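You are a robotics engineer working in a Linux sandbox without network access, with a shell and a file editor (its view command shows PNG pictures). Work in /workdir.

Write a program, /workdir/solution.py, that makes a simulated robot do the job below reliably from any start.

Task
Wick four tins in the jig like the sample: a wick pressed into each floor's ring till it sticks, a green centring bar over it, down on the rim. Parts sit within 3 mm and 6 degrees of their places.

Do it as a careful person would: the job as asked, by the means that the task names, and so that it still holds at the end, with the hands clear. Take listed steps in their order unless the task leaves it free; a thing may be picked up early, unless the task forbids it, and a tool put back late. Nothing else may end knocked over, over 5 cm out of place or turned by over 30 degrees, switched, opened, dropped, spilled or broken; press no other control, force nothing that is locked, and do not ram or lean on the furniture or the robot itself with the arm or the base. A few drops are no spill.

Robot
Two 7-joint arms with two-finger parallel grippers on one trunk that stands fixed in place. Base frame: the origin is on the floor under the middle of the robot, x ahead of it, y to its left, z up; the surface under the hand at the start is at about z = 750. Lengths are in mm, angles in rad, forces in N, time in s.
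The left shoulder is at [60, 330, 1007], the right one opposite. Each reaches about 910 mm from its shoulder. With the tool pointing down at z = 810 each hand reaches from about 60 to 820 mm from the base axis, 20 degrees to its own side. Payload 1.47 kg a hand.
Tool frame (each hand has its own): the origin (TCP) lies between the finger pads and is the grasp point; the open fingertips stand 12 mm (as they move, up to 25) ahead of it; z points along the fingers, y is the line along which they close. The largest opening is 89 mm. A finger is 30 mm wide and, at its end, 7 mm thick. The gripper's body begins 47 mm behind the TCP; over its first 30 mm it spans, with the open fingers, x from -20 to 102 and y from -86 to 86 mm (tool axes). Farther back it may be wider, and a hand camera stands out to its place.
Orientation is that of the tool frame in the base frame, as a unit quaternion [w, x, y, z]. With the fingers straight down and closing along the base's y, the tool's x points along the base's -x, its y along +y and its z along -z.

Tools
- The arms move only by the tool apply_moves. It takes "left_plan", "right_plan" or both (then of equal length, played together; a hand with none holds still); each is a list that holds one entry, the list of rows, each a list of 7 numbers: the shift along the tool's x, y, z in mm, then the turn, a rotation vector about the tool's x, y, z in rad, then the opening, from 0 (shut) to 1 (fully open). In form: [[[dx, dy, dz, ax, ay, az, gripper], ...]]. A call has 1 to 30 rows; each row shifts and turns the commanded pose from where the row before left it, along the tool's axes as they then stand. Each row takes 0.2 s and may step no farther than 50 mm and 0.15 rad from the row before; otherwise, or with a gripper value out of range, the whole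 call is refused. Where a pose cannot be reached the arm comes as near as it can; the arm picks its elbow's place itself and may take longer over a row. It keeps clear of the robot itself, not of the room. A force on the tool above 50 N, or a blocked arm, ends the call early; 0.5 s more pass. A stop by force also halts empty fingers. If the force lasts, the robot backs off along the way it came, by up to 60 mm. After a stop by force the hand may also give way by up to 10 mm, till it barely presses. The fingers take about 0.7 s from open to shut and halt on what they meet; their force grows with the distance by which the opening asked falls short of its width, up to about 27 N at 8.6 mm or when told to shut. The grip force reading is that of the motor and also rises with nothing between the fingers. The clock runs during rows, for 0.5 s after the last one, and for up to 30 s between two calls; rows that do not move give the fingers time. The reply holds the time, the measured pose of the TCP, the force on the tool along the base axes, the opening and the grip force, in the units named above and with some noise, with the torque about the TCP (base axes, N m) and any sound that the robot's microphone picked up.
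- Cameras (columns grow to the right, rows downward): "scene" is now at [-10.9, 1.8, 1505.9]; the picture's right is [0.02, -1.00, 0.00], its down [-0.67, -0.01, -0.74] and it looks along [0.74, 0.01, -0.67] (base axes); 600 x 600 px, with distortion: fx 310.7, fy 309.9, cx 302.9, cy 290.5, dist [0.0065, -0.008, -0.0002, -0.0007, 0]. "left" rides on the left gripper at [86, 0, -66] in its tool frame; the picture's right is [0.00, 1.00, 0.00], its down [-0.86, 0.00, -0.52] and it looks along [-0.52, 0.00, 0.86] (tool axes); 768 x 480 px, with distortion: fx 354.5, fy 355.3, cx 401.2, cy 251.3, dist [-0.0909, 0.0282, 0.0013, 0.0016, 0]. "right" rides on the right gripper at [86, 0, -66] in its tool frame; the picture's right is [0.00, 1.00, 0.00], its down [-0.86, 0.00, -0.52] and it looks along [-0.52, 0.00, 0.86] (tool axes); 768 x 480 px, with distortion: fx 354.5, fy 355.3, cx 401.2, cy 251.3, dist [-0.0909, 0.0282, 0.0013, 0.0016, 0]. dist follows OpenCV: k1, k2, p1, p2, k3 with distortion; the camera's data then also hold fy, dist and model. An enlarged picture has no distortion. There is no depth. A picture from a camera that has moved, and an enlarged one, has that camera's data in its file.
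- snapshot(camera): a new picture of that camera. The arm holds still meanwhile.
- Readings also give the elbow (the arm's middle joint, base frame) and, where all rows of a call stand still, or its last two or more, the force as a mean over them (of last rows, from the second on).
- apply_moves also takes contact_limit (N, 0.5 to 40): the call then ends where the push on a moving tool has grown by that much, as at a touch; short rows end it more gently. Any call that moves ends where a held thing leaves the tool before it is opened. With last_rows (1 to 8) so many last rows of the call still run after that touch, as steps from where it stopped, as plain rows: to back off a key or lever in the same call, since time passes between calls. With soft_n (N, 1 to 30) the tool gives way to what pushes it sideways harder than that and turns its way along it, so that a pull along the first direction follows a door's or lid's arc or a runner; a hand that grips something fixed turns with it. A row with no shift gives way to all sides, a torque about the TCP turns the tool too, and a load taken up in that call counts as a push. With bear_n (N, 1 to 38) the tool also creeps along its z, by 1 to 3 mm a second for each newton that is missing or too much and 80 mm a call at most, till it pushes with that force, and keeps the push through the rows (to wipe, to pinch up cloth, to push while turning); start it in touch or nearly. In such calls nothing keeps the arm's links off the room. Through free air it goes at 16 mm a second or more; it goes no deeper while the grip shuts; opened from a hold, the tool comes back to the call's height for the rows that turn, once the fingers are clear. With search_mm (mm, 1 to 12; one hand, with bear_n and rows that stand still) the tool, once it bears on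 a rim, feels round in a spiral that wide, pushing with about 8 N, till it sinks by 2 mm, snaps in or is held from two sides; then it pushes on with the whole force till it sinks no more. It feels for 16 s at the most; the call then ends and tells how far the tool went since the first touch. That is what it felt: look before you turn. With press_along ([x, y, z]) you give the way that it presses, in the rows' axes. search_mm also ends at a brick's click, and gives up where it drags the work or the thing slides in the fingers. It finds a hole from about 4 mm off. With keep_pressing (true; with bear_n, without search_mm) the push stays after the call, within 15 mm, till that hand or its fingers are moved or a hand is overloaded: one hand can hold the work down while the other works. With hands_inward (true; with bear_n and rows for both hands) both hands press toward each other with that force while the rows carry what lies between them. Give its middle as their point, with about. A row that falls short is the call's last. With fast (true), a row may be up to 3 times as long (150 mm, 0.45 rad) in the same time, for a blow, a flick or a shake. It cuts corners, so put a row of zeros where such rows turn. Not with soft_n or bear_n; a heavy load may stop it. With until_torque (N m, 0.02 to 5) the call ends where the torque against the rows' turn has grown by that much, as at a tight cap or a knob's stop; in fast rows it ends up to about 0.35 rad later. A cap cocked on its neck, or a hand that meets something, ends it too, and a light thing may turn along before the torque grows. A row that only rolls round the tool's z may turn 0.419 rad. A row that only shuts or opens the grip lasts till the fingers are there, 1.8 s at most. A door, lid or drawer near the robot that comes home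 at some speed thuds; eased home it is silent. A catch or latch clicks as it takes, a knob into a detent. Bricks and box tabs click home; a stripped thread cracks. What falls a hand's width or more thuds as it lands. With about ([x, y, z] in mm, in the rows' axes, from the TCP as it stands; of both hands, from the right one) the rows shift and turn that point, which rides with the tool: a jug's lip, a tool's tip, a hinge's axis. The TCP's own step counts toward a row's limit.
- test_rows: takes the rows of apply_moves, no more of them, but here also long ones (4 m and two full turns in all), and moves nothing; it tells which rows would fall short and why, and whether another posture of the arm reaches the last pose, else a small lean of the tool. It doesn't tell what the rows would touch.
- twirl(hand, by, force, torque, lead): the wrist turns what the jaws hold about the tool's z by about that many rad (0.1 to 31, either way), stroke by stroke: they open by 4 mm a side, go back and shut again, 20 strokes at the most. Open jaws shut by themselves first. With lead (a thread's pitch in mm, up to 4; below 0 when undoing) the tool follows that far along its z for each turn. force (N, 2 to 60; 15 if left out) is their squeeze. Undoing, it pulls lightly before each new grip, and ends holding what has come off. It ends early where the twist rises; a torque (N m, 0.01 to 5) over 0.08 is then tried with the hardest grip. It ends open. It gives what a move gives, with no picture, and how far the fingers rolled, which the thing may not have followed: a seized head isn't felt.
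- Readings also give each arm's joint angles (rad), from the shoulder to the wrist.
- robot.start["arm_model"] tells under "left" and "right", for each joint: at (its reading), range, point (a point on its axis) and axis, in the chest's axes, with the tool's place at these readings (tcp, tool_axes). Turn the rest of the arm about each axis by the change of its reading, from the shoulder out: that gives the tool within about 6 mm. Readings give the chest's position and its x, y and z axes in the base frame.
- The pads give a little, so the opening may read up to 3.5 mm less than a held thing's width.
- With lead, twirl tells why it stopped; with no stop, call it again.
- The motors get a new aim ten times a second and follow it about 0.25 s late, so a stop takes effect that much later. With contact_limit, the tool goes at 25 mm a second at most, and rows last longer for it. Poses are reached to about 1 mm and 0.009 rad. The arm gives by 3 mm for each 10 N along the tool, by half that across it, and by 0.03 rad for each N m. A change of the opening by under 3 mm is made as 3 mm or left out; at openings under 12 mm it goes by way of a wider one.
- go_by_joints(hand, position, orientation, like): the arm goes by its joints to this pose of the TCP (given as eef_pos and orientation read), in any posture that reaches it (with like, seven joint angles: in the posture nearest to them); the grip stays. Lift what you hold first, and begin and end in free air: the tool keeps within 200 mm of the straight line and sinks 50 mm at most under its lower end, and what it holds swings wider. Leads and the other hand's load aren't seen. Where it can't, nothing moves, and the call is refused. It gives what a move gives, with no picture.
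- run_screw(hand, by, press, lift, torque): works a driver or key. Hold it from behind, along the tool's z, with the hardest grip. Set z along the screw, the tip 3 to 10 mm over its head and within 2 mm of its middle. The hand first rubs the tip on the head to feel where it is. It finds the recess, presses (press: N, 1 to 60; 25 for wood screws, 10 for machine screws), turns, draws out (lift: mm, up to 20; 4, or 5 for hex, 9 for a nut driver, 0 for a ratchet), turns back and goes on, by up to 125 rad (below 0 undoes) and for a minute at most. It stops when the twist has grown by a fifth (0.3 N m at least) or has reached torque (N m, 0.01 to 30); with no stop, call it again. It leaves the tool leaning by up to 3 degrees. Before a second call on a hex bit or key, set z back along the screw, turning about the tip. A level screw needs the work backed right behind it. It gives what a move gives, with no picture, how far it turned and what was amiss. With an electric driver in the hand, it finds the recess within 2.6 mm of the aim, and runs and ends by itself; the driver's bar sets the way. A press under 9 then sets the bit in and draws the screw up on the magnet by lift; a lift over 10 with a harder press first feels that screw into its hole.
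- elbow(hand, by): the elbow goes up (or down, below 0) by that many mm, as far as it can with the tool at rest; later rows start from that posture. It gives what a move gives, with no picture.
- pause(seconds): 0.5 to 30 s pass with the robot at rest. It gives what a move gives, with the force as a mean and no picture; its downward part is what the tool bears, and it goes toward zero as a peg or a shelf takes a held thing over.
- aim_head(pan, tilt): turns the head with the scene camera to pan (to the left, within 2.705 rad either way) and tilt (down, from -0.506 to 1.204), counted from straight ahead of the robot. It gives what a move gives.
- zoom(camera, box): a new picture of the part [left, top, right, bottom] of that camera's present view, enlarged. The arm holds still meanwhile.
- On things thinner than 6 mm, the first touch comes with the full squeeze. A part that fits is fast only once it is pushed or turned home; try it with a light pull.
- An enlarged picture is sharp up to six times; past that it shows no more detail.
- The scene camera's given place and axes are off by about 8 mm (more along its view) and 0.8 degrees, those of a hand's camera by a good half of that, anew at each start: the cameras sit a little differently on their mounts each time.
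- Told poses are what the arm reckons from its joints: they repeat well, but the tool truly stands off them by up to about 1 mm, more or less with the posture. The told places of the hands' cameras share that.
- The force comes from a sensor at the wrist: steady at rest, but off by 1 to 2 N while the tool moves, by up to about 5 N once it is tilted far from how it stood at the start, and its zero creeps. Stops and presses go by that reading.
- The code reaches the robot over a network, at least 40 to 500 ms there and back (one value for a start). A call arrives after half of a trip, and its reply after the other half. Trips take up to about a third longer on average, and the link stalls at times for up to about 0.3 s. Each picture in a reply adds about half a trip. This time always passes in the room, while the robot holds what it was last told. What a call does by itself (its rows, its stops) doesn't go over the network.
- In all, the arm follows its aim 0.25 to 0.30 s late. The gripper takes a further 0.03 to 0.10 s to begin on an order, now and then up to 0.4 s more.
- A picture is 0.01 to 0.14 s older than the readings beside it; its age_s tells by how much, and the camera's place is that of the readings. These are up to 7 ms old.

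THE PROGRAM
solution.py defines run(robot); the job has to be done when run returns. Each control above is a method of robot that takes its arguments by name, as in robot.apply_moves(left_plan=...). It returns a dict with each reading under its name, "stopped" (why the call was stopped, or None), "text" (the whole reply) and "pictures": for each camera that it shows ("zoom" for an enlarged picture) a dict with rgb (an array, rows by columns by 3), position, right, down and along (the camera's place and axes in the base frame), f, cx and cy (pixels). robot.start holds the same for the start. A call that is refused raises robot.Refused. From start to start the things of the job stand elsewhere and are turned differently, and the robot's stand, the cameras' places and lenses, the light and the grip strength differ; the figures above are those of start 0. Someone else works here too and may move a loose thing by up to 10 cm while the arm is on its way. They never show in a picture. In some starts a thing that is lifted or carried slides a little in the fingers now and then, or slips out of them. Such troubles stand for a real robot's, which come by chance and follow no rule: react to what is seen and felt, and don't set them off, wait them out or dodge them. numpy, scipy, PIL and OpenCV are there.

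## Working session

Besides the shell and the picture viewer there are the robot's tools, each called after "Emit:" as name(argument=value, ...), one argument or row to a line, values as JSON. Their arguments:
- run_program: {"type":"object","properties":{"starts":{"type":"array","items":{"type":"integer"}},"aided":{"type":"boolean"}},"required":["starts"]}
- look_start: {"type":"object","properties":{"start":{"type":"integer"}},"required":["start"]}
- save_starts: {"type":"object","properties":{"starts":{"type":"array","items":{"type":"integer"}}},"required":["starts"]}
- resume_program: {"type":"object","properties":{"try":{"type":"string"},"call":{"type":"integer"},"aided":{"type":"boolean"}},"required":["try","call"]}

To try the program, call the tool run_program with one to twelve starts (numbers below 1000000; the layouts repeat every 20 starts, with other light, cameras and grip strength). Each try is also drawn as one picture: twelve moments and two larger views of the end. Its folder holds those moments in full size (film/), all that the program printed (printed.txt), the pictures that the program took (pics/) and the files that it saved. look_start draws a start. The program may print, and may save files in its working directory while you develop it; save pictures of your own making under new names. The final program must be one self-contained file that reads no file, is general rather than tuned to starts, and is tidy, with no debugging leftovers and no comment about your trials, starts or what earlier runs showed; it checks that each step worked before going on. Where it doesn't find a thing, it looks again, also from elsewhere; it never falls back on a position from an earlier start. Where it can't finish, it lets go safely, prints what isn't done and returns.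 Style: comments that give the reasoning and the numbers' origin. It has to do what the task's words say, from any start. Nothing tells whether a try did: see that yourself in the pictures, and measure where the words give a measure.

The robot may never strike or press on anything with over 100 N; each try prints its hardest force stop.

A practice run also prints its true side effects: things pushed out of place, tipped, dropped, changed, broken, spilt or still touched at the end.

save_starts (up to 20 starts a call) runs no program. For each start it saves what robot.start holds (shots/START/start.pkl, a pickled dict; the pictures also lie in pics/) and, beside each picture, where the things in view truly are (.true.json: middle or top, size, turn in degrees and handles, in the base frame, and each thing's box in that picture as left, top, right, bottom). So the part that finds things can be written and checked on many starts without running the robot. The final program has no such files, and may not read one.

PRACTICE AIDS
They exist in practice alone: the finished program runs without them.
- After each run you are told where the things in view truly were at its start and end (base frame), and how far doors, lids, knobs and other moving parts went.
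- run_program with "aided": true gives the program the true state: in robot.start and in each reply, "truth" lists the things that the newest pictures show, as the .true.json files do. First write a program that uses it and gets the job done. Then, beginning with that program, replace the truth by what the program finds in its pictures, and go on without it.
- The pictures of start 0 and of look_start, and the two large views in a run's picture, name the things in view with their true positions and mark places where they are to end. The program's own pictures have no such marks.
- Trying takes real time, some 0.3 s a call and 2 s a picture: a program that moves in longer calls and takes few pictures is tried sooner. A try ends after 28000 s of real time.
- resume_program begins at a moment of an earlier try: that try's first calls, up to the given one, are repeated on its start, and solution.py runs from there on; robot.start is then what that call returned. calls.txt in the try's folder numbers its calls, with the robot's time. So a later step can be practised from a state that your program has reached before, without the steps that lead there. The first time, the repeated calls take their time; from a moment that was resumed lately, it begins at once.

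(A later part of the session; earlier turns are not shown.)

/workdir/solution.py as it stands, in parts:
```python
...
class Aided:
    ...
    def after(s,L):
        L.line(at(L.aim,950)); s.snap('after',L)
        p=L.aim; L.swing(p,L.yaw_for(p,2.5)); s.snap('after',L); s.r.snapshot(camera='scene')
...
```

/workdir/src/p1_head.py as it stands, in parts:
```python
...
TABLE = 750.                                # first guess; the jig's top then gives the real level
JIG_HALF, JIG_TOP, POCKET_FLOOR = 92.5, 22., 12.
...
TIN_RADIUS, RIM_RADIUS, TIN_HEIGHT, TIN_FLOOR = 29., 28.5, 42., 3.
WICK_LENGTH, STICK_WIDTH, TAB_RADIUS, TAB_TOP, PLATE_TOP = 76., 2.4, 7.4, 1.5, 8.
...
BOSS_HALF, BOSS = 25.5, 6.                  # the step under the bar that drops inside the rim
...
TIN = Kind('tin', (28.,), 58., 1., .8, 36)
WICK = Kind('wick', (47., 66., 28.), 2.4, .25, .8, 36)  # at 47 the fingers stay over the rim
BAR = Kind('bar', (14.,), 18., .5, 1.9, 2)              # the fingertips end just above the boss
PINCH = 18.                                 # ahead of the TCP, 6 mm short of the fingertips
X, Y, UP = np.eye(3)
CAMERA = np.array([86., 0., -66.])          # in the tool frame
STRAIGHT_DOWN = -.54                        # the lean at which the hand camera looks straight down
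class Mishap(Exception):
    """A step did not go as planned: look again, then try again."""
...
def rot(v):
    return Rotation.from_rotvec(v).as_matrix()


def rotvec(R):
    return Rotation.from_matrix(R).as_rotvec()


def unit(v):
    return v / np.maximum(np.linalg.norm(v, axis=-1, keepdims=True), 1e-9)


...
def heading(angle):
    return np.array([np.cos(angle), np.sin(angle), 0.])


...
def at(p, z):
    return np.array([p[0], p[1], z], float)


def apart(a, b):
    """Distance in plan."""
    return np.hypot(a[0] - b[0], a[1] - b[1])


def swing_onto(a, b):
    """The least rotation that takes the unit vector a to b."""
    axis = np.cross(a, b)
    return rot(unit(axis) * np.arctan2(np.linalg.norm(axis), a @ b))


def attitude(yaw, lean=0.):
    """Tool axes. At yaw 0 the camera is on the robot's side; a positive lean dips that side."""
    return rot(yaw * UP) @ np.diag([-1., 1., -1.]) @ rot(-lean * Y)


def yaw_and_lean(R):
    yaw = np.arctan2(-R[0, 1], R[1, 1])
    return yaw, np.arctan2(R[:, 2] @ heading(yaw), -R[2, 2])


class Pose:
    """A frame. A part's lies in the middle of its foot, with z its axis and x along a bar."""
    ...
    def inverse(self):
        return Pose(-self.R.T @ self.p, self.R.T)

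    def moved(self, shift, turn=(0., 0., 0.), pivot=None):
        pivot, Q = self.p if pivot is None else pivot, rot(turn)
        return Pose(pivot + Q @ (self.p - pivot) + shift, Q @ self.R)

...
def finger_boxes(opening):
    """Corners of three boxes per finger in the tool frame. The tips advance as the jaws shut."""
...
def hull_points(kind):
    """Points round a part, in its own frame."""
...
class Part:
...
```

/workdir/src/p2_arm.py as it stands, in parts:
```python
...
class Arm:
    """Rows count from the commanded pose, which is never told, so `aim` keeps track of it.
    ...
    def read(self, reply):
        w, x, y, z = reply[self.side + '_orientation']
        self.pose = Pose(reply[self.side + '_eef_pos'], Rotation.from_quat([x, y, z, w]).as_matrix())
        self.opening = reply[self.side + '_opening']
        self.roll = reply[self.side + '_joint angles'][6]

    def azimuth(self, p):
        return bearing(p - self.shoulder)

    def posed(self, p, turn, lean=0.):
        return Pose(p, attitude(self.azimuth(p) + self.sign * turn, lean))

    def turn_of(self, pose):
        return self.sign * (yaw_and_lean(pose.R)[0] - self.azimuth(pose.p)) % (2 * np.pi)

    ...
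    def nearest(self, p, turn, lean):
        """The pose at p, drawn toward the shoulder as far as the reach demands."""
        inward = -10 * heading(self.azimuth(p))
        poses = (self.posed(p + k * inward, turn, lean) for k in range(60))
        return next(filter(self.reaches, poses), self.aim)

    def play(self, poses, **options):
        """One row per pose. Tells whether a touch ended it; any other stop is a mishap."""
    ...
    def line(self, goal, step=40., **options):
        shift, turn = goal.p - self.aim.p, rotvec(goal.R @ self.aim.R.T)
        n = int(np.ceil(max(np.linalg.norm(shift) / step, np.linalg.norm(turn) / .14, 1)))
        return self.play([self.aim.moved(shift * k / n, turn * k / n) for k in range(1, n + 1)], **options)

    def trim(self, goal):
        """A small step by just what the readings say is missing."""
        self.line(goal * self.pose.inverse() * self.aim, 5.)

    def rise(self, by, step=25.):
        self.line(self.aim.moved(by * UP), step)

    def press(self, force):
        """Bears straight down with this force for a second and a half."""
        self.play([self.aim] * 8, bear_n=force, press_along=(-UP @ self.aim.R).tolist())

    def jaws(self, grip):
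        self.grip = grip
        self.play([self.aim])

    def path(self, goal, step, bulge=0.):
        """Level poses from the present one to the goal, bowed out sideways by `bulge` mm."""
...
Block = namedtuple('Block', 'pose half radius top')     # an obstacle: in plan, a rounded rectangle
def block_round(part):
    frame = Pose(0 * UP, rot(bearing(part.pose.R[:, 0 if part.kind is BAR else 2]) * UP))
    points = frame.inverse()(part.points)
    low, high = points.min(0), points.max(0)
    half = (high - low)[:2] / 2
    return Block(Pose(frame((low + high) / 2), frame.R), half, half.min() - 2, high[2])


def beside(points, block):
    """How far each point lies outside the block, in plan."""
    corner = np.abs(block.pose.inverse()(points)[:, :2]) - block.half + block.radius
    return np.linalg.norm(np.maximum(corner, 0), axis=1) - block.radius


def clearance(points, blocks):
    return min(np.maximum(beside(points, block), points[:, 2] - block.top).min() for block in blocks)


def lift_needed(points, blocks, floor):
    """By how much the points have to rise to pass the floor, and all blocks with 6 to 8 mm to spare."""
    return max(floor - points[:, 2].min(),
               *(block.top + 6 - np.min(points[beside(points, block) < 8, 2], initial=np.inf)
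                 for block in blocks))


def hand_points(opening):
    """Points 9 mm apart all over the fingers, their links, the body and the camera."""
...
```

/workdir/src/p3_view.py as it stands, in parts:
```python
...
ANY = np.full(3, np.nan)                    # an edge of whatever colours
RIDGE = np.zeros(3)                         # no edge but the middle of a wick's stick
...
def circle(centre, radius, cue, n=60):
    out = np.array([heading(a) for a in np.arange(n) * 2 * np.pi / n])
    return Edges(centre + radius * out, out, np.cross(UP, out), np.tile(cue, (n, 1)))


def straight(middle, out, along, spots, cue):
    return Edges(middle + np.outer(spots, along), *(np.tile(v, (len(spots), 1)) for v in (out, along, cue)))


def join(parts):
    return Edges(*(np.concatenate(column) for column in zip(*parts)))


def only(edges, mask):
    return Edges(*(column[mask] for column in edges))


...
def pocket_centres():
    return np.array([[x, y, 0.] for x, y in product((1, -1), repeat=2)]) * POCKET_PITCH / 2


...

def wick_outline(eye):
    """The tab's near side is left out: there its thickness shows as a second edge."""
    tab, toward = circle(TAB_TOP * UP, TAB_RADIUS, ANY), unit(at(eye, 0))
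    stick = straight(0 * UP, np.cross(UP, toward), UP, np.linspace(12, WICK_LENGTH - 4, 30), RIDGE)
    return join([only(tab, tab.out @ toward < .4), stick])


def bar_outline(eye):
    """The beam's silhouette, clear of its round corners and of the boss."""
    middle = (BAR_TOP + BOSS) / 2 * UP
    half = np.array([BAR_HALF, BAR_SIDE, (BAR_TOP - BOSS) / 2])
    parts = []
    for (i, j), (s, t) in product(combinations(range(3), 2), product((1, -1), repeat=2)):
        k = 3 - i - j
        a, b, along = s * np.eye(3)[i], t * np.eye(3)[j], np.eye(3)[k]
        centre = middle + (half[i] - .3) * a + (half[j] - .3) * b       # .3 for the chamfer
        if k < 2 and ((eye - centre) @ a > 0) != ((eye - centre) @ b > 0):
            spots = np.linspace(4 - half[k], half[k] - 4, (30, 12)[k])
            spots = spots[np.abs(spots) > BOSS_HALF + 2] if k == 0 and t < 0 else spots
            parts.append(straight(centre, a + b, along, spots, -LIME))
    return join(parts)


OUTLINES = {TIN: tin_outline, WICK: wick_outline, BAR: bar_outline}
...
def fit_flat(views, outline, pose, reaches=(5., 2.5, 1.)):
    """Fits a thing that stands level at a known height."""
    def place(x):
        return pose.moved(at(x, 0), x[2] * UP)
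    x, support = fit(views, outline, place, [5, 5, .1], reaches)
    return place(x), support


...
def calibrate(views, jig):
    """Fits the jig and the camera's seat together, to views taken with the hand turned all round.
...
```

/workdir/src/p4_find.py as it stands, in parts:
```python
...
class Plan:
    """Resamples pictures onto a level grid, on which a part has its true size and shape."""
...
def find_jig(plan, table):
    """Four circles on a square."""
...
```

View /workdir/pics/a.png

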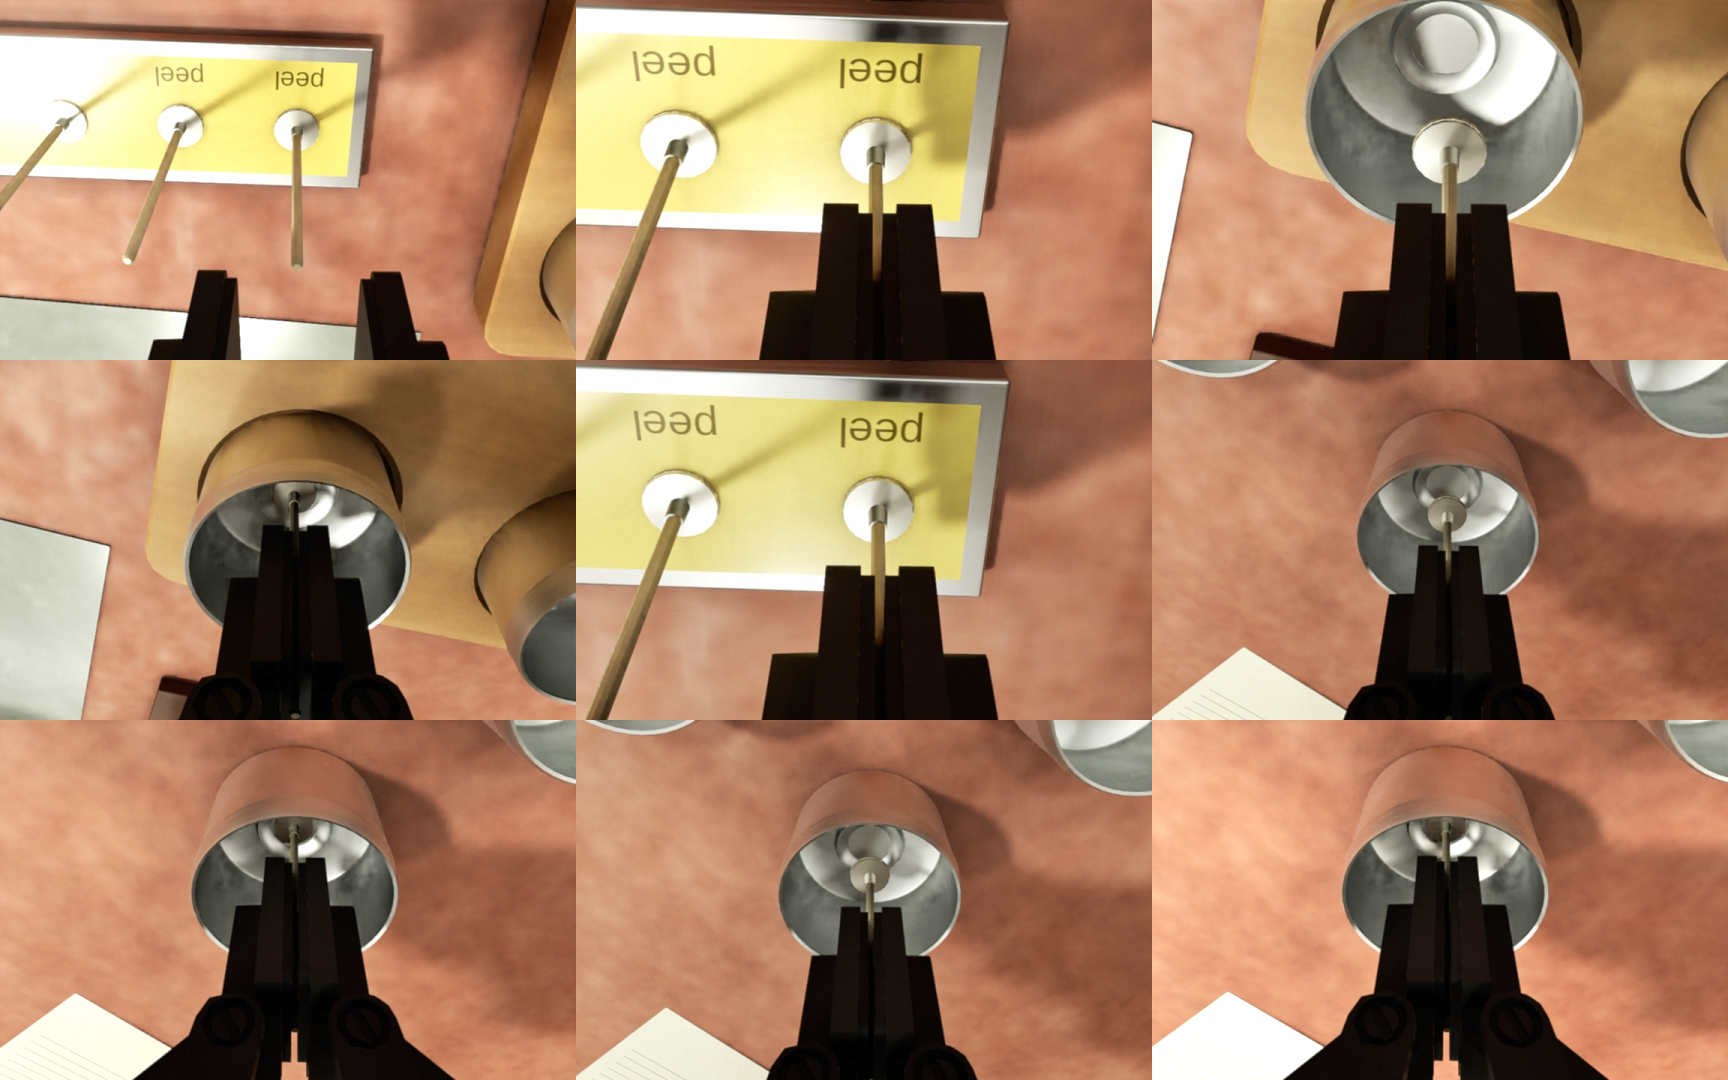

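```bash
cd /workdir; python - <<'E'
p='/workdir/src/p3_view.py'; s=open(p).read()
a=s.index("def wick_outline"); b=s.index("def bar_outline")
s=s[:a]+'''def stick_outline(eye):
    return straight(0 * UP, unit(np.cross(UP, eye)), UP, np.linspace(12, WICK_LENGTH - 4, 30), RIDGE)


def wick_outline(eye):
    """The tab's near side is left out: there its thickness shows as a second edge."""
    tab = circle(TAB_TOP * UP, TAB_RADIUS, ANY)
    return join([only(tab, tab.out @ unit(at(eye, 0)) < .4), stick_outline(eye)])


'''+s[b:]
open(p,'w').write(s)
E
cat > src/p5_job.py <<'E'
# ------------------------------------------------------------------------------------- the job

ROUNDS = 14                                 # of looking and working, before giving up
SCAN_HEIGHT = 290.                          # of the camera: a stick is then three pixels wide
SCAN_SPOTS = [(-60, 370), (-150, 220), (-10, 80), (-130, 0), (-10, -80), (-150, -220), (-20, -330)]
SEAT = {TIN: 0., WICK: TIN_FLOOR, BAR: TIN_HEIGHT - BOSS}       # of each foot over the tin's
ROLLS = (0., 0., .003, -.003, 0., .005, -.005, 0., .002, -.002)


class Pocket:
    def __init__(self, floor):
        self.floor, self.parts = floor, {}

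    def place_of(self, kind):
        """Wick and bar go by the tin, which has a millimetre of play in the pocket."""
        base = self.parts[TIN].pose if TIN in self.parts else self.floor
        return Pose(base.p + SEAT[kind] * UP, self.floor.R)

    def seats(self, part):
        """Whether the part sits in its place here, within the task's 3 mm and 6 degrees."""
        place = self.floor.p + SEAT[part.kind] * UP
        return np.linalg.norm(part.pose.p - place) < 3 and part.pose.tilt < .1


class Job:
    def __init__(self, robot):
        self.left, self.right = Arm(robot, 'left'), Arm(robot, 'right')
        self.arm = self.left                # the one at work
        self.table, self.jig, self.pockets = TABLE, None, []
        self.loose, self.fixtures, self.first_places = [], [], []
        self.held = self.hold = None        # the part in the fingers, and its pose in the tool frame
        self.stuck = set()                  # pockets whose wick has passed the pull

    # ---- getting about

    def blocks(self, *but):
        parts = self.loose + [part for pocket in self.pockets for part in pocket.parts.values()]
        return self.fixtures + [block_round(part) for part in parts if part not in but]

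    def travel(self, goal):
        """Over to the goal: empty above everything, loaded by the lowest way, lest a part fall far."""
        arm = self.arm
        points = hand_points(max(arm.opening, 89 * arm.grip))
        if self.held:
            points = np.concatenate([points, self.hold(hull_points(self.held.kind))])
            step, bulges, floor, blocks = 20., (0, 50, -50, 110, -110), 14, self.blocks(self.held)
        else:
            step, bulges, floor, blocks = 40., (0,), 100, []        # placed wicks stand 91 high
        routes = []
        for bulge in bulges:
            poses = arm.path(goal, step, bulge)
            z = np.array([pose.p[2] + lift_needed(pose(points), blocks, self.table + floor) for pose in poses])
            z = np.maximum(ndimage.maximum_filter1d(z, 3), min(arm.aim.p[2], goal.p[2]))    # corners get cut
            z[[0, -1]] = np.maximum(z[[0, -1]], [arm.aim.p[2], goal.p[2]])
            rows = np.arange(len(z))
            z = np.max(z - 25 * np.abs(rows - rows[:, None]), 1)    # no steeper than 25 mm a row
            poses = [Pose(at(pose.p, height), pose.R) for pose, height in zip(poses, z)]
            beyond = sum(not arm.reaches(pose) for pose in poses)
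            routes.append((np.sum(z - z.min() + 30) + 1000 * beyond, poses))
        poses = min(routes, key=lambda route: route[0])[1]
        if poses[0].p[2] > arm.aim.p[2] + 1:
            arm.rise(poses[0].p[2] - arm.aim.p[2])
        arm.play(poses[1:])
        if poses[-1].p[2] > goal.p[2] + 1:
            arm.line(goal, 25.)

    def park(self):
        """Out to the arm's own side, away from the work and from the other arm."""
        self.travel(self.arm.posed(np.array([230., 560. * self.arm.sign, 1080.]), .7))

    def use(self, arm):
        if arm is not self.arm:
            self.park()
            self.arm = arm

    def stance(self, part, pose, hold, jaws, spins, blocks):
        """The easiest hand pose at which the part, held so, lies at `pose`: its cost and the pose."""
        points, best = hand_points(jaws), (np.inf, None)
        near = [block for block in blocks if beside(pose.p[None], block)[0] < 170]
        under = pose(hull_points(part.kind))[:, 2].min()
        for spin in np.arange(spins) * 2 * np.pi / spins:
            tool = pose * Pose(0 * UP, rot(spin * UP)) * hold.inverse()
            sink = max(under + .8 - tool(np.concatenate(finger_boxes(jaws)))[:, 2].min(), 0)
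            tool = tool.moved(sink * UP)        # fingertips stay off what the part lies on
            if sink > 15 or not (self.arm.reaches(tool) and self.arm.reaches(self.hover(tool))):
                continue
            gap = clearance(tool(points), near)
            if gap > .5 and tool(points)[:, 2].min() > self.table + .5:
                cost = (max(15 - gap, 0) + 100 * abs(tool.R[2, 1])
                        + 2 * abs(self.arm.turn_of(tool) - part.kind.turn))
                best = min(best, (cost, tool), key=lambda option: option[0])
        return best

    def hover(self, tool):
        return Pose(at(tool.p, max(self.table + 130, tool.p[2] + 50)), tool.R)

    def stance_at_goal(self, part, goal, hold):
        hosts = [pocket.parts.get(TIN) for pocket in self.pockets if apart(pocket.floor.p, goal.p) < 5]
        hosts += [pocket.parts.get(WICK) for pocket in self.pockets if apart(pocket.floor.p, goal.p) < 5]
        return self.stance(part, goal, hold, part.kind.width + 14, max(part.kind.spins, 4), self.blocks(part, *hosts))

    def choose_grasp(self, part, goal):
        """The hand's pose for taking the part such that it can also be stood at the goal, or None."""
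        kind, options = part.kind, []
        leans = np.arange(0, .56, .05) if part.pose.tilt < .2 else np.arange(-1.15, .56, .05)
        blocks = self.blocks(part, *self.tins_round(part))
        for (rank, pinch), lean in product(enumerate(kind.pinches), leans):
            penalty = 15 * rank + 40 * abs(lean)
            if options and penalty > min(options, key=lambda option: option[0])[0]:
                continue
            R = attitude(0, lean)
            hold = Pose(pinch * UP - R @ (PINCH * UP), R).inverse()
            cost, tool = self.stance(part, part.pose, hold, 89 * kind.jaws, kind.spins, blocks)
            if tool:
                cost += penalty + self.stance_at_goal(part, goal, hold)[0]
                options += [(cost, tool)] if cost < np.inf else []
        return min(options, key=lambda option: option[0])[1] if options else None

    def tins_round(self, part):
        """The tin in whose middle a wick stands, if any: the fingers have room in its mouth."""
        return [pocket.parts.get(TIN) for pocket in self.pockets if part.kind is WICK and pocket.seats(part)]

    # ---- looking

    def scan(self, spots, height=SCAN_HEIGHT):
        """Views straight down on the spots, or from as near to them as the arm gets."""
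        arm, views = self.arm, []
        arm.grip = 0.
        for spot in spots:
            out = heading(arm.azimuth(at(spot, 0)))
            eye = at(arm.shoulder, self.table + height) + max(apart(spot, arm.shoulder), 370) * out
            tcp = eye - arm.posed(eye, np.pi, STRAIGHT_DOWN).R @ CAMERA
            self.travel(arm.nearest(tcp, np.pi, STRAIGHT_DOWN))
            views.append(arm.look())
        return views

    def find_and_calibrate(self):
        for x in (480, 580, 400):
            views = self.scan([(x, y) for y in (400, 140, -120)], 430)
            for jig in find_jig(Plan(views, (250, -400), (900, 650)), TABLE)[:1]:
                close = []
                for turn, height, lean in ((3.14, 150, .4), (4.2, 130, 0), (3.14, 125, 0),
                                           (2.2, 130, 0), (1.4, 180, -.3), (.7, 150, 0)):
                    self.travel(self.left.nearest(at(jig.p, TABLE + height), turn, lean))
                    close.append(self.left.look())
                jig, fix, support = calibrate(close, jig)
                if support > .45:
                    self.jig, self.left.fix, self.table = jig, fix, jig.p[2] - JIG_TOP
                    self.fixtures = [Block(jig, np.full(2, JIG_HALF), 8., jig.p[2])]
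                    floors = [jig * Pose(centre - (JIG_TOP - POCKET_FLOOR) * UP) for centre in pocket_centres()]
                    # Those farthest from the wicks and bars come first, so nothing is carried over them.
                    self.pockets = [Pocket(f) for f in sorted(floors, key=lambda f: -f.p[1] - .3 * f.p[0])]
                    return
        raise Mishap('the jig was not found')

    def take_stock(self):
        """Finds all parts anew, and sorts them into those that sit in their places and the rest."""
        self.use(self.left)
        views = self.scan(self.jig.p[:2] + SCAN_SPOTS)
        parts = self.find_parts(views)
        self.loose = []
        for pocket in self.pockets:
            pocket.parts = {}
        for part in parts:
            homes = [pocket for pocket in self.pockets if pocket.seats(part)]
            if homes:
                homes[0].parts[part.kind] = part
            else:
                self.loose.append(part)
        self.stuck = {pocket for pocket in self.stuck if WICK in pocket.parts}
        self.first_places = self.first_places or [Part(part.kind, part.pose) for part in self.loose]

    def find_parts(self, views):
        return find_parts(views, self.jig)

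    def measure(self, part, where):
        """Looks closely at a part where it is thought to be, and corrects its place."""
        outline = stick_outline if self.tins_round(part) else OUTLINES[part.kind]
        reaches = (8., 4., 2., 1.) if self.arm is self.left else (14., 8., 4., 2.5)
        pose, support = fit_flat([self.arm.look(part.points)], outline, part.pose, reaches)
        if support < .3:
            raise Mishap(f'the {part.kind.name} is not {where}')
        part.pose = pose

    def check_hold(self):
        """A part may slide or swivel between the pads. Sees how it lies there now."""
        arm, kind = self.arm, self.held.kind
        view = arm.look(arm.pose(self.hold(hull_points(kind))))
        best, most = None, .3
        for slide, swivel in product((0., 6., -6.), (0., .15, -.15, .35, -.35)):
            def place(x):
                return arm.pose * self.hold.moved([x[0], x[1], x[2] + slide], (x[3] + swivel) * Y, PINCH * UP)
            x, support = fit([view], OUTLINES[kind], place, [3, .5, 3, .05], (4., 2., 1.))
            if support > most:
                best, most = arm.pose.inverse() * place(x), support + .05
            if most > .7:
                break
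        if best is None:
            raise Mishap(f'the {kind.name} is not seen in the fingers')
        self.hold = best if self.differs(best) else self.hold

    def differs(self, hold):
        points = hull_points(self.held.kind)
        return np.linalg.norm(hold(points) - self.hold(points), axis=1).max() > 1.5

    # ---- taking and putting

    def approach(self, part, tool):
        """Comes down round the part with open fingers, gently, in case something has been moved."""
        arm, relative = self.arm, part.pose.inverse() * tool
        arm.grip = part.kind.jaws
        self.travel(self.hover(tool))
        self.measure(part, 'where it was')
        tool = part.pose * relative
        arm.line(Pose(at(tool.p, arm.aim.p[2] - 15), tool.R))
        if arm.line(tool, 20., contact_limit=5):
            raise Mishap(f'the hand met something on its way to the {part.kind.name}')
        self.measure(part, 'between the fingers')

    def close_on(self, part):
        """Shuts the fingers, and gives the part's pose in the tool frame: they centre and square it."""
        arm = self.arm
        arm.jaws(0.)
        if abs(arm.opening - part.kind.width) > min(4, part.kind.width / 2):
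            raise Mishap(f'the fingers missed the {part.kind.name}')
        hold = arm.pose.inverse() * part.pose
        square = rot(np.arcsin(hold.R[1, 2]) * X * np.sign(hold.R[2, 2]) * -1)
        return hold

    def pick(self, part, tool):
        self.approach(part, tool)
        self.held, self.hold = part, self.close_on(part)

    def hand_for(self, foot, roll=0.):
        """The hand's pose at which the held part stands upright at `foot`, with no needless turn."""
        now = self.arm.pose * self.hold
        upright = rot(roll * at(self.arm.pose.R[:, 0], 0)) @ swing_onto(now.R[:, 2], UP) @ now.R
        return Pose(foot, upright) * self.hold.inverse()

    def bring(self, goal, above):
        tool = self.stance_at_goal(self.held, goal, self.hold)[1]
        if tool is None:
            raise Mishap(f'there is no room for the hand with the {self.held.kind.name}')
        self.travel(tool.moved(above * UP))
        self.check_hold()
        self.arm.trim(self.hand_for(goal.p + above * UP))

    def lower(self, foot, *stages):
        """Down by stages (height over `foot`, row length) till the part bears; not sooner."""
        arm = self.arm
        for height, step in stages:
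            if arm.line(Pose(at(arm.aim.p, self.hand_for(foot + height * UP).p[2]), arm.aim.R), step, contact_limit=3):
                break
        if (arm.pose * self.hold).p[2] > foot[2] + 2.5:
            raise Mishap(f'the {self.held.kind.name} did not go down')

    def let_go(self):
        part, arm = self.held, self.arm
        now = arm.pose * self.hold
        part.pose, self.held = Pose(now.p, swing_onto(now.R[:, 2], UP) @ now.R), None
        arm.jaws((part.kind.width + 14) / 89)

    def seat(self, part, pocket):
        """Rises, and sees that the part has stayed in its place."""
        part.pose = Pose(at(part.pose.p, pocket.place_of(part.kind).p[2]), part.pose.R)
        self.arm.line(self.hover(self.arm.aim), 20.)
        self.measure(part, 'in its place')
        if not pocket.seats(part):
            raise Mishap(f'the {part.kind.name} is off its place')
        self.loose = [other for other in self.loose if other is not part]
        pocket.parts[part.kind] = part

    def free_spots(self, part):
        """Bare table for a part: between the places where parts first stood, clear of all else."""
        places = [first.pose.p for first in self.first_places]
        plate = [Block(first.pose, np.full(2, 40.), 40., self.table + PLATE_TOP)
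                 for first in self.first_places if first.kind is WICK]
        spots = np.array([at(a + s * (b - a), self.table) for a, b in combinations(places, 2)
                          for s in np.linspace(0, 1, 6)]).reshape(-1, 3)
        room = np.min([beside(spots, block) for block in self.blocks(part) + plate], 0)
        beyond = np.array([max(apart(spot, self.left.shoulder) - 620, 0) for spot in spots])
        cost = np.linalg.norm(spots - part.pose.p, axis=1) + 5 * np.maximum(70 - room, 0) + 10 * beyond
        return [Pose(spots[k], rot(self.arm.azimuth(spots[k]) * UP)) for k in np.argsort(cost)[:20] if room[k] > 42]

    def put_down(self, spot):
        self.bring(spot, 14)
        self.lower(spot.p, (4, 5.), (-2, 1.))
        self.let_go()
        self.arm.line(self.hover(self.arm.aim), 20.)

    def shift(self, part):
        """Stands a part that lies askew or too far off on a free spot, with whichever arm can."""
        for arm in (self.left, self.right):
            working, self.arm = self.arm, arm
            plan = next(((spot, tool) for spot in self.free_spots(part)
                         if (tool := self.choose_grasp(part, spot))), None)
            self.arm = working
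            if plan:
                self.use(arm)
                self.pick(part, plan[1])
                self.put_down(plan[0])
                part.pose = Pose(at(part.pose.p, self.table), part.pose.R)
                self.use(self.left)
                return
        raise Mishap(f'neither hand gets at a {part.kind.name}')

    def fetch(self, kind, pocket):
        """Takes the nearest loose part of the kind with the left hand."""
        part = min((part for part in self.loose if part.kind is kind),
                   key=lambda part: apart(part.pose.p, self.jig.p) + apart(part.pose.p, self.left.shoulder) / 2)
        for _ in range(2):
            tool = part.pose.tilt < .05 and self.choose_grasp(part, pocket.place_of(kind))
            if tool:
                self.pick(part, tool)
                return part
            self.shift(part)
        raise Mishap(f'the {kind.name} cannot be taken')

    # ---- the three steps

    def set_tin(self, pocket):
        tin, place = self.fetch(TIN, pocket), pocket.floor
        self.bring(place, JIG_TOP - POCKET_FLOOR + 6)
        self.lower(place.p, (-1.5, 1.5))
        self.let_go()
        self.seat(tin, pocket)

    def press_in(self, pocket, force, roll=0.):
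        """The sticker takes only if it lands flat, so the hand is levelled to 2 mrad on the way."""
        arm, foot = self.arm, pocket.place_of(WICK).p
        for height in (6., 3., 2.2, 1.8, 1.4):
            goal = self.hand_for(foot + height * UP, roll)
            if height < 2.5 and np.linalg.norm(rotvec(goal.R @ arm.pose.R.T)) < .002:
                break
            arm.trim(goal)
        arm.press(force)
        if (arm.pose * self.hold).p[2] > foot[2] + 3:
            raise Mishap('the wick did not reach the floor of its tin')
        self.let_go()

    def rim_rise(self, tin):
        """Measures the tin from the hand that holds its wick; gives how high it is off its seat."""
        def place(x):
            return tin.pose.moved(x)
        x, support = fit([self.arm.look(tin.points)], tin_outline, place, [2, 2, 4], (4., 2., 1.))
        if support < .3:
            raise Mishap('the tin is not seen round its wick')
        return x

    def set_wick(self, pocket):
        arm, tin = self.arm, pocket.parts[TIN]
        if WICK not in pocket.parts:
            wick = self.fetch(WICK, pocket)
            self.bring(pocket.place_of(WICK), TIN_HEIGHT - TIN_FLOOR + 6)
            self.measure(tin, 'in its pocket')
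            self.press_in(pocket, 6.)
            self.loose.remove(wick)
            pocket.parts[WICK] = wick
        wick = pocket.parts[WICK]
        for roll in ROLLS:
            wick.pose = Pose(at(wick.pose.p, pocket.place_of(WICK).p[2]), wick.pose.R)
            tool = self.choose_grasp(wick, pocket.place_of(WICK))
            if tool is None:
                raise Mishap('there is no room for the hand at a wick')
            if np.linalg.norm(tool.p - arm.pose.p) > 3 or abs(tool.R[2, 2] - arm.pose.R[2, 2]) > .001:
                self.approach(wick, tool)
            self.hold = self.close_on(wick)
            start, before = arm.aim, self.rim_rise(tin)
            arm.line(start.moved(at(pocket.floor.p - tin.pose.p, 4.)), 2.)
            if self.rim_rise(tin)[2] - before[2] > 2:
                arm.line(arm.aim.moved(-3.5 * UP), 1.)
                arm.jaws((WICK.width + 14) / 89)
                wick.pose = wick.pose.moved(at(pocket.floor.p - tin.pose.p, 0))
                self.seat(wick, pocket)
                self.measure(tin, 'in its pocket')
                self.stuck.add(pocket)
                return
            self.held = wick
            arm.rise(12, 4.)
            self.find_tab()
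            self.measure(tin, 'in its pocket')
            self.press_in(pocket, 1.5, roll)
        raise Mishap('a wick does not stick')

    def find_tab(self):
        arm = self.arm
        now = arm.pose * self.hold
        pose, support = fit_flat([arm.look(now(hull_points(WICK)))], wick_outline, now, (2.5, 1.5, .8))
        if support > .3:
            self.hold = arm.pose.inverse() * pose

    def set_bar(self, pocket):
        bar, place = self.fetch(BAR, pocket), pocket.place_of(BAR)
        place = place.moved(at(pocket.parts[WICK].pose.p - place.p, 0) / 2)     # between stick and rim
        self.bring(place, WICK_LENGTH + TIN_FLOOR - SEAT[BAR] + 6)
        self.lower(place.p, (25, 2.5), (9, 4.), (-2, 1.))
        self.let_go()
        self.seat(bar, pocket)

    # ---- the whole

    def steps_left(self):
        return [(kind, pocket) for kind in (TIN, WICK, BAR) for pocket in self.pockets
                if kind not in pocket.parts or kind is WICK and pocket not in self.stuck]

    def can_do(self, kind, pocket):
        ready = {TIN: True, WICK: TIN in pocket.parts and BAR not in pocket.parts, BAR: pocket in self.stuck}
        return ready[kind] and (kind in pocket.parts or any(part.kind is kind for part in self.loose))

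    def free_hand(self):
        """After a mishap: puts down what is still held, else just opens, and rises."""
        arm, part = self.arm, self.held
        try:
            if part and arm.opening > part.kind.width / 2:
                part.pose = arm.pose * self.hold
                self.put_down(next(spot for spot in self.free_spots(part)
                                   if self.stance_at_goal(part, spot, self.hold)[1]))
        except (Mishap, StopIteration) as mishap:
            print('Could not put it aside:', mishap)
        self.held = None
        if arm.grip == 0 and arm.opening > 1:
            arm.jaws(min((arm.opening + 14) / 89, 1.))
        arm.line(self.hover(arm.aim), 20.)

    def work(self):
        self.arm = self.right
        self.use(self.left)
        steps, idle = {TIN: self.set_tin, WICK: self.set_wick, BAR: self.set_bar}, 0
        for _ in range(ROUNDS):
            try:
                if not self.jig:
                    self.find_and_calibrate()
                self.take_stock()
                idle += 1
                if not self.steps_left() or idle > 3:
                    break
                for kind, pocket in self.steps_left():
                    if self.can_do(kind, pocket):
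                        idle = 0
                        steps[kind](pocket)
            except Mishap as mishap:
                print(f'Looking again, since {mishap}.')
                self.free_hand()

    def report(self):
        left = [f'{kind.name} {self.pockets.index(pocket) + 1}' for kind, pocket in self.steps_left()]
        if not self.jig:
            print('Nothing is done: the jig was not found.')
        elif left:
            print('Not done:', ', '.join(left))
        else:
            print('All four tins are wicked.')


def run(robot):
    job = Job(robot)
    job.work()
    job.report()
E
cat > dev/debug.py <<'E'

# ===== dev layer =====
import json as _json, time as _time, traceback as _tb
_log = open('log.txt', 'w'); _meta = open('meta.jsonl', 'w')
np.set_printoptions(precision=1, suppress=True, linewidth=250)
STATE = dict(t=0, truth=[], tag='', job=None, seen={})
NAMES = {'tin': 'candle tin', 'wick': 'tabbed wick', 'bar': 'centring bar'}
def LOG(*a): _log.write(' '.join(map(str, a)) + '\n'); _log.flush()
def true_near(kind, p):
    l = [t for t in STATE['truth'] if t['name'] == NAMES[kind.name]]
    return min(l, key=lambda t: np.linalg.norm(np.array(t['centre']) - p)) if l else None
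def versus(kind, pose):
    c = pose(UP * {'tin': 21, 'wick': 38, 'bar': 8}[kind.name]); t = true_near(kind, c)
    return f"[{kind.name} {pose.p} tilt {np.degrees(pose.tilt):.1f}" + (f" err {c - t['centre']} truetilt {t['tilt']}]" if t else "]")
class Spy:
    def __init__(s, r): s.r = r; s.start = r.start; s.Refused = r.Refused; s.n = 0
    def __getattr__(s, name):
        def call(**k):
            rep = getattr(s.r, name)(**k); s.n += 1
            STATE['t'] = rep.get('t', STATE['t']); STATE['truth'] = rep.get('truth') or STATE['truth']; STATE['n'] = s.n
            if name == 'apply_moves':
                side = 'left' if 'left_plan' in k else 'right'
                LOG(f"    #{s.n} {side[0]} t={rep['t']} n={len(k[side+'_plan'][0])} at={rep[side+'_eef_pos']} F={rep[side+'_force']} op={rep[side+'_opening']} J7={rep[side+'_joint angles'][6]}",
                    {a: b for a, b in k.items() if a in ('bear_n', 'contact_limit')} or '', (rep['stopped'] or '')[:90], *[l[:200] for l in rep['text'].split('\n') if 'reach' in l or 'sound' in l or 'hear' in l])
            return rep
        return call
_look = Arm.look
def look(self, points=None):
    v = _look(self, points); q = Rotation.from_matrix(self.pose.R).as_quat()
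    job = STATE['job']
    _meta.write(_json.dumps(dict(tag=STATE['tag'], n=STATE['n'], t=STATE['t'], side=self.side, p=self.pose.p.tolist(), q=[q[3], *q[:3]], opening=self.opening, fix=self.fix.tolist(),
                                 jig=job.jig and [*job.jig.p, job.jig.yaw], hold=job.hold and [*job.hold.p, *rotvec(job.hold.R)], truth=STATE['truth'])) + '\n'); _meta.flush()
    LOG(f"    #{STATE['n']} PIC {STATE['tag']}")
    return v
Arm.look = look
_fit = fit
def fit(*a, **k):
    r = _fit(*a, **k); STATE['fit'] = f"x={np.array2string(r[0], precision=2)} sup={r[1]:.2f}"; return r
def _wrap(name, after=None):
    f = getattr(Job, name)
    def g(self, *a, **k):
        STATE['job'] = self; old = STATE['tag']; STATE['tag'] = name + ''.join(' ' + x.kind.name for x in a if isinstance(x, Part)) + ''.join(' ' + x for x in a if isinstance(x, str))
        tag = STATE['tag']; t0 = _time.process_time()
        try: r = f(self, *a, **k)
        except Mishap as m:
            LOG(f"!! {tag}: {m}", STATE.get('fit')); raise
        finally: STATE['tag'] = old
        LOG(f"{tag} ({_time.process_time() - t0:.1f}s):", after(self, r, *a) if after else '')
        return r
    setattr(Job, name, g)
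def _held(j): return versus(j.held.kind, j.arm.pose * j.hold)
_wrap('find_and_calibrate', lambda j, r: f"{j.jig.p} yaw {j.jig.yaw:.3f} fix {j.left.fix[:3]} {j.left.fix[3:]*1e3} {STATE['fit'][-8:]}")
_wrap('take_stock', lambda j, r: '\n  loose ' + '\n        '.join(versus(p.kind, p.pose) for p in j.loose) + '\n  seated ' + '\n         '.join(' '.join(versus(p.kind, p.pose) for p in k.parts.values()) for k in j.pockets))
_wrap('measure', lambda j, r, p, w: versus(p.kind, p.pose) + ' ' + STATE['fit'])
_wrap('check_hold', lambda j, r: _held(j) + ' ' + STATE['fit'])
_wrap('choose_grasp', lambda j, r, p, g: r and f"{r.p} turn {j.arm.turn_of(r):.2f} lean {yaw_and_lean(r.R)[1]:.2f}")
_wrap('rim_rise', lambda j, r, t: f"{STATE['fit']} {versus(TIN, t.pose.moved(r))}")
_wrap('find_tab', lambda j, r: _held(j) + ' ' + STATE['fit'])
_wrap('lower', lambda j, r, f, *a: f"over {((j.arm.pose * j.hold).p - f)}")
def _pressed(j, r, pocket, force, roll=0):
    STATE['presses'] = STATE.get('presses', '') + str(j.pockets.index(pocket) + 1)
    now = j.arm.pose * j.hold
    return f"F {force} roll {roll} over {now.p - pocket.place_of(WICK).p} tilt {j.arm.pose.R.T @ now.R[:, 2] * 1e3} {now.R[:2, 2] * 1e3} " + versus(WICK, now)
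_wrap('press_in', _pressed)
for _n in ('set_tin', 'set_wick', 'set_bar', 'shift', 'free_hand', 'put_down'): _wrap(_n)

def truth_parts(self, views):
    """Stands in for the finders."""
    seen = {}
    for m in [_json.loads(l) for l in open('meta.jsonl')][-len(views):]:
        for t in m['truth']: seen[t['name'], tuple(t.get('centre', ()))] = t
    out = []
    for kind, h in ((TIN, 21), (WICK, 38), (BAR, 8)):
        for (n, c), t in seen.items():
            if n == NAMES[kind.name] and t['tilt'] < 3:
                out.append(Part(kind, Pose(np.array(c) - (h + 750 - self.table) * UP, rot(np.radians(t['yaw']) * UP))))
    return out

def post_mortem(job):
    """Pulls at each wick above its bar: does the tin come up?"""
    res = ''
    for pocket in job.pockets:
        if BAR not in pocket.parts or WICK not in pocket.parts: res += '?'; continue
        w, b, arm = pocket.parts[WICK], pocket.parts[BAR], job.left
        tool = arm.posed(at(w.pose.p, job.table + 15 + 58 + 25), 1.9); arm.grip = .2
        job.travel(tool.moved(15 * UP)); STATE['tag'] = 'pm'; arm.trim(tool); arm.jaws(0.)
        z0 = job.rim_rise(pocket.parts[TIN])[2]; arm.rise(4, 2.); z1 = job.rim_rise(pocket.parts[TIN])[2]
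        res += 'S' if z1 - z0 > 2 else '-'
        arm.rise(-3.5, 1.); arm.jaws(.2); arm.rise(30)
    return res

def run(robot):
    job = Job(Spy(robot)); STATE['job'] = job
    if USE_TRUTH: Job.find_parts = truth_parts
    try:
        job.work(); job.report()
        print('presses', STATE.get('presses'), 't', STATE['t'], 'cpu', round(_time.process_time()))
        if POST: print('bonds', post_mortem(job))
    except Exception:
        print(_tb.format_exc()[-900:]); LOG(_tb.format_exc())
E
cat > dev/build.sh <<'E'
#!/bin/bash
# build.sh final | build.sh dev "USE_TRUTH=1;POST=1" [extra]
cd /workdir
cat src/p1_head.py src/p3_view.py src/p4_find.py src/p2_arm.py src/p5_job.py > solution.py
if [ "$1" = dev ]; then echo "USE_TRUTH=0;POST=0;$2" >> solution.py; cat dev/debug.py $3 >> solution.py; fi
python -m py_compile solution.py && wc -l solution.py
E
chmod +x dev/build.sh; tail -c 200 src/p3_view.py | cat -A | tail -4; tail -c 100 src/p4_find.py | cat -A | tail -3
```

```text
        jig, fix = place(x), fix + x[4:]$
    return jig, fix, support$
$
$
FINDERS = {TIN: find_tins, WICK: find_tabs, BAR: find_bars}$
$
$
```

```bash
cd /workdir; python - <<'E'
p='/workdir/src/p5_job.py'; s=open(p).read()
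s=s.replace('''        square = rot(np.arcsin(hold.R[1, 2]) * X * np.sign(hold.R[2, 2]) * -1)
        return hold
''','''        axis, flank = hold.R[:, 2], hold.R[:, 1]
        across = flank * np.sign(flank[1]) if part.kind is BAR else unit(Y - axis[1] * axis)
        hold = hold.moved(0, rotvec(swing_onto(across, Y)), PINCH * UP)
        return hold.moved(-hold.p[1] * Y)
''')
s=s.replace('''        self.measure(part, 'between the fingers')
''','''        self.measure(part, 'between the fingers')
        if apart((part.pose * relative).p, arm.pose.p) > 1.5:
            arm.trim(part.pose * relative)
''')
open(p,'w').write(s)
p='/workdir/src/p2_arm.py'; s=open(p).read()
s=s.replace('''    return min(np.maximum(beside(points, block), points[:, 2] - block.top).min() for block in blocks)''','''    return min((np.maximum(beside(points, block), points[:, 2] - block.top).min() for block in blocks),
               default=np.inf)''')
s=s.replace('''    return max(floor - points[:, 2].min(),
               *(block.top + 6 - np.min(points[beside(points, block) < 8, 2], initial=np.inf)
                 for block in blocks))''','''    lifts = [block.top + 6 - np.min(points[beside(points, block) < 8, 2], initial=np.inf) for block in blocks]
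    return max(lifts + [floor - points[:, 2].min()])''')
open(p,'w').write(s)
E
dev/build.sh dev "USE_TRUTH=1;POST=1"
```

```text
1207 solution.py
```

Emit:
run_program(
  starts=[19],
  aided=true,
)

```text
start 19: the program ran to its end; ended at 504 s after 353 calls; force stops 0; side effects: none; picture: runs/029_start19/film.png
truly, at the start (base frame, mm): wicking jig middle [515.0, 140.0, 761.0], turned -90.0 degrees; candle tin middle [331.0, 216.0, 771.0], turned -157.0 degrees; tabbed wick middle [523.0, -27.0, 796.0], turned -89.0 degrees; centring bar middle [369.0, 104.0, 758.0], turned 113.0 degrees; candle tin middle [489.0, 405.0, 771.0], turned -144.0 degrees; tabbed wick middle [524.0, -65.0, 796.0], turned -89.0 degrees; centring bar middle [365.0, -165.0, 758.0], turned 75.0 degrees; candle tin middle [482.0, 306.0, 771.0], turned -73.0 degrees; tabbed wick middle [524.0, -103.0, 796.0], turned -89.0 degrees; centring bar middle [427.0, -119.0, 758.0], turned 73.0 degrees; candle tin middle [393.0, 401.0, 771.0], turned 89.0 degrees; tabbed wick middle [525.0, -141.0, 796.0], turned -89.0 degrees; centring bar middle [404.0, -32.0, 758.0], turned 156.0 degrees; wick plate middle [521.0, -84.0, 754.0], turned -89.0 degrees; sample board middle [735.0, 157.0, 793.0], turned -94.0 degrees; metal sheet middle [729.0, -138.0, 751.0], turned -93.0 degrees
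truly, at the end (base frame, mm): wicking jig middle [515.0, 140.0, 761.0], turned -90.0 degrees; candle tin middle [563.0, 188.0, 783.0], turned -150.0 degrees; tabbed wick middle [564.0, 188.0, 803.0], turned -177.0 degrees; centring bar middle [369.0, 104.0, 758.0], turned 113.0 degrees; candle tin middle [467.0, 92.0, 783.0], turned -170.0 degrees; tabbed wick middle [524.0, -65.0, 796.0], turned -89.0 degrees; centring bar middle [365.0, -165.0, 758.0], turned 75.0 degrees; candle tin middle [467.0, 188.0, 783.0], turned -90.0 degrees; tabbed wick middle [524.0, -103.0, 796.0], turned -89.0 degrees; centring bar middle [427.0, -119.0, 758.0], turned 73.0 degrees; candle tin middle [562.0, 93.0, 783.0], turned 63.0 degrees; tabbed wick middle [525.0, -141.0, 796.0], turned -89.0 degrees; centring bar middle [404.0, -32.0, 758.0], turned 156.0 degrees; sample board middle [735.0, 157.0, 793.0], turned -94.0 degrees; wick plate middle [521.0, -84.0, 754.0], turned -89.0 degrees; scent strip middle [833.0, 51.0, 783.0], turned -120.0 degrees
truly, parts that move: spray button slides from 0 (shut) to 4 (open) mm: -0 at the start, -0 to -0 on the way, -0 at the end
Looking again, since the wick is not in its place.
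Looking again, since the wick is not where it was.
Looking again, since the wick is not where it was.
Looking again, since the wick is not where it was.
Looking again, since the wick is not where it was.
Looking again, since the wick is not where it was.
Looking again, since the wick is not where it was.
Looking again, since the wick is not where it was.
Looking again, since the wick is not where it was.
Looking again, since the wick is not where it was.
Looking again, since the wick is not where it was.
Looking again, since the wick is not where it was.
Looking again, since the wick is not where it was.
Looking again, since the wick is not where it was.
Not done: wick 1, wick 2, wick 3, wick 4, bar 1, bar 2, bar 3, bar 4
presses 11 t 504.2 cpu 6
bonds ????
```

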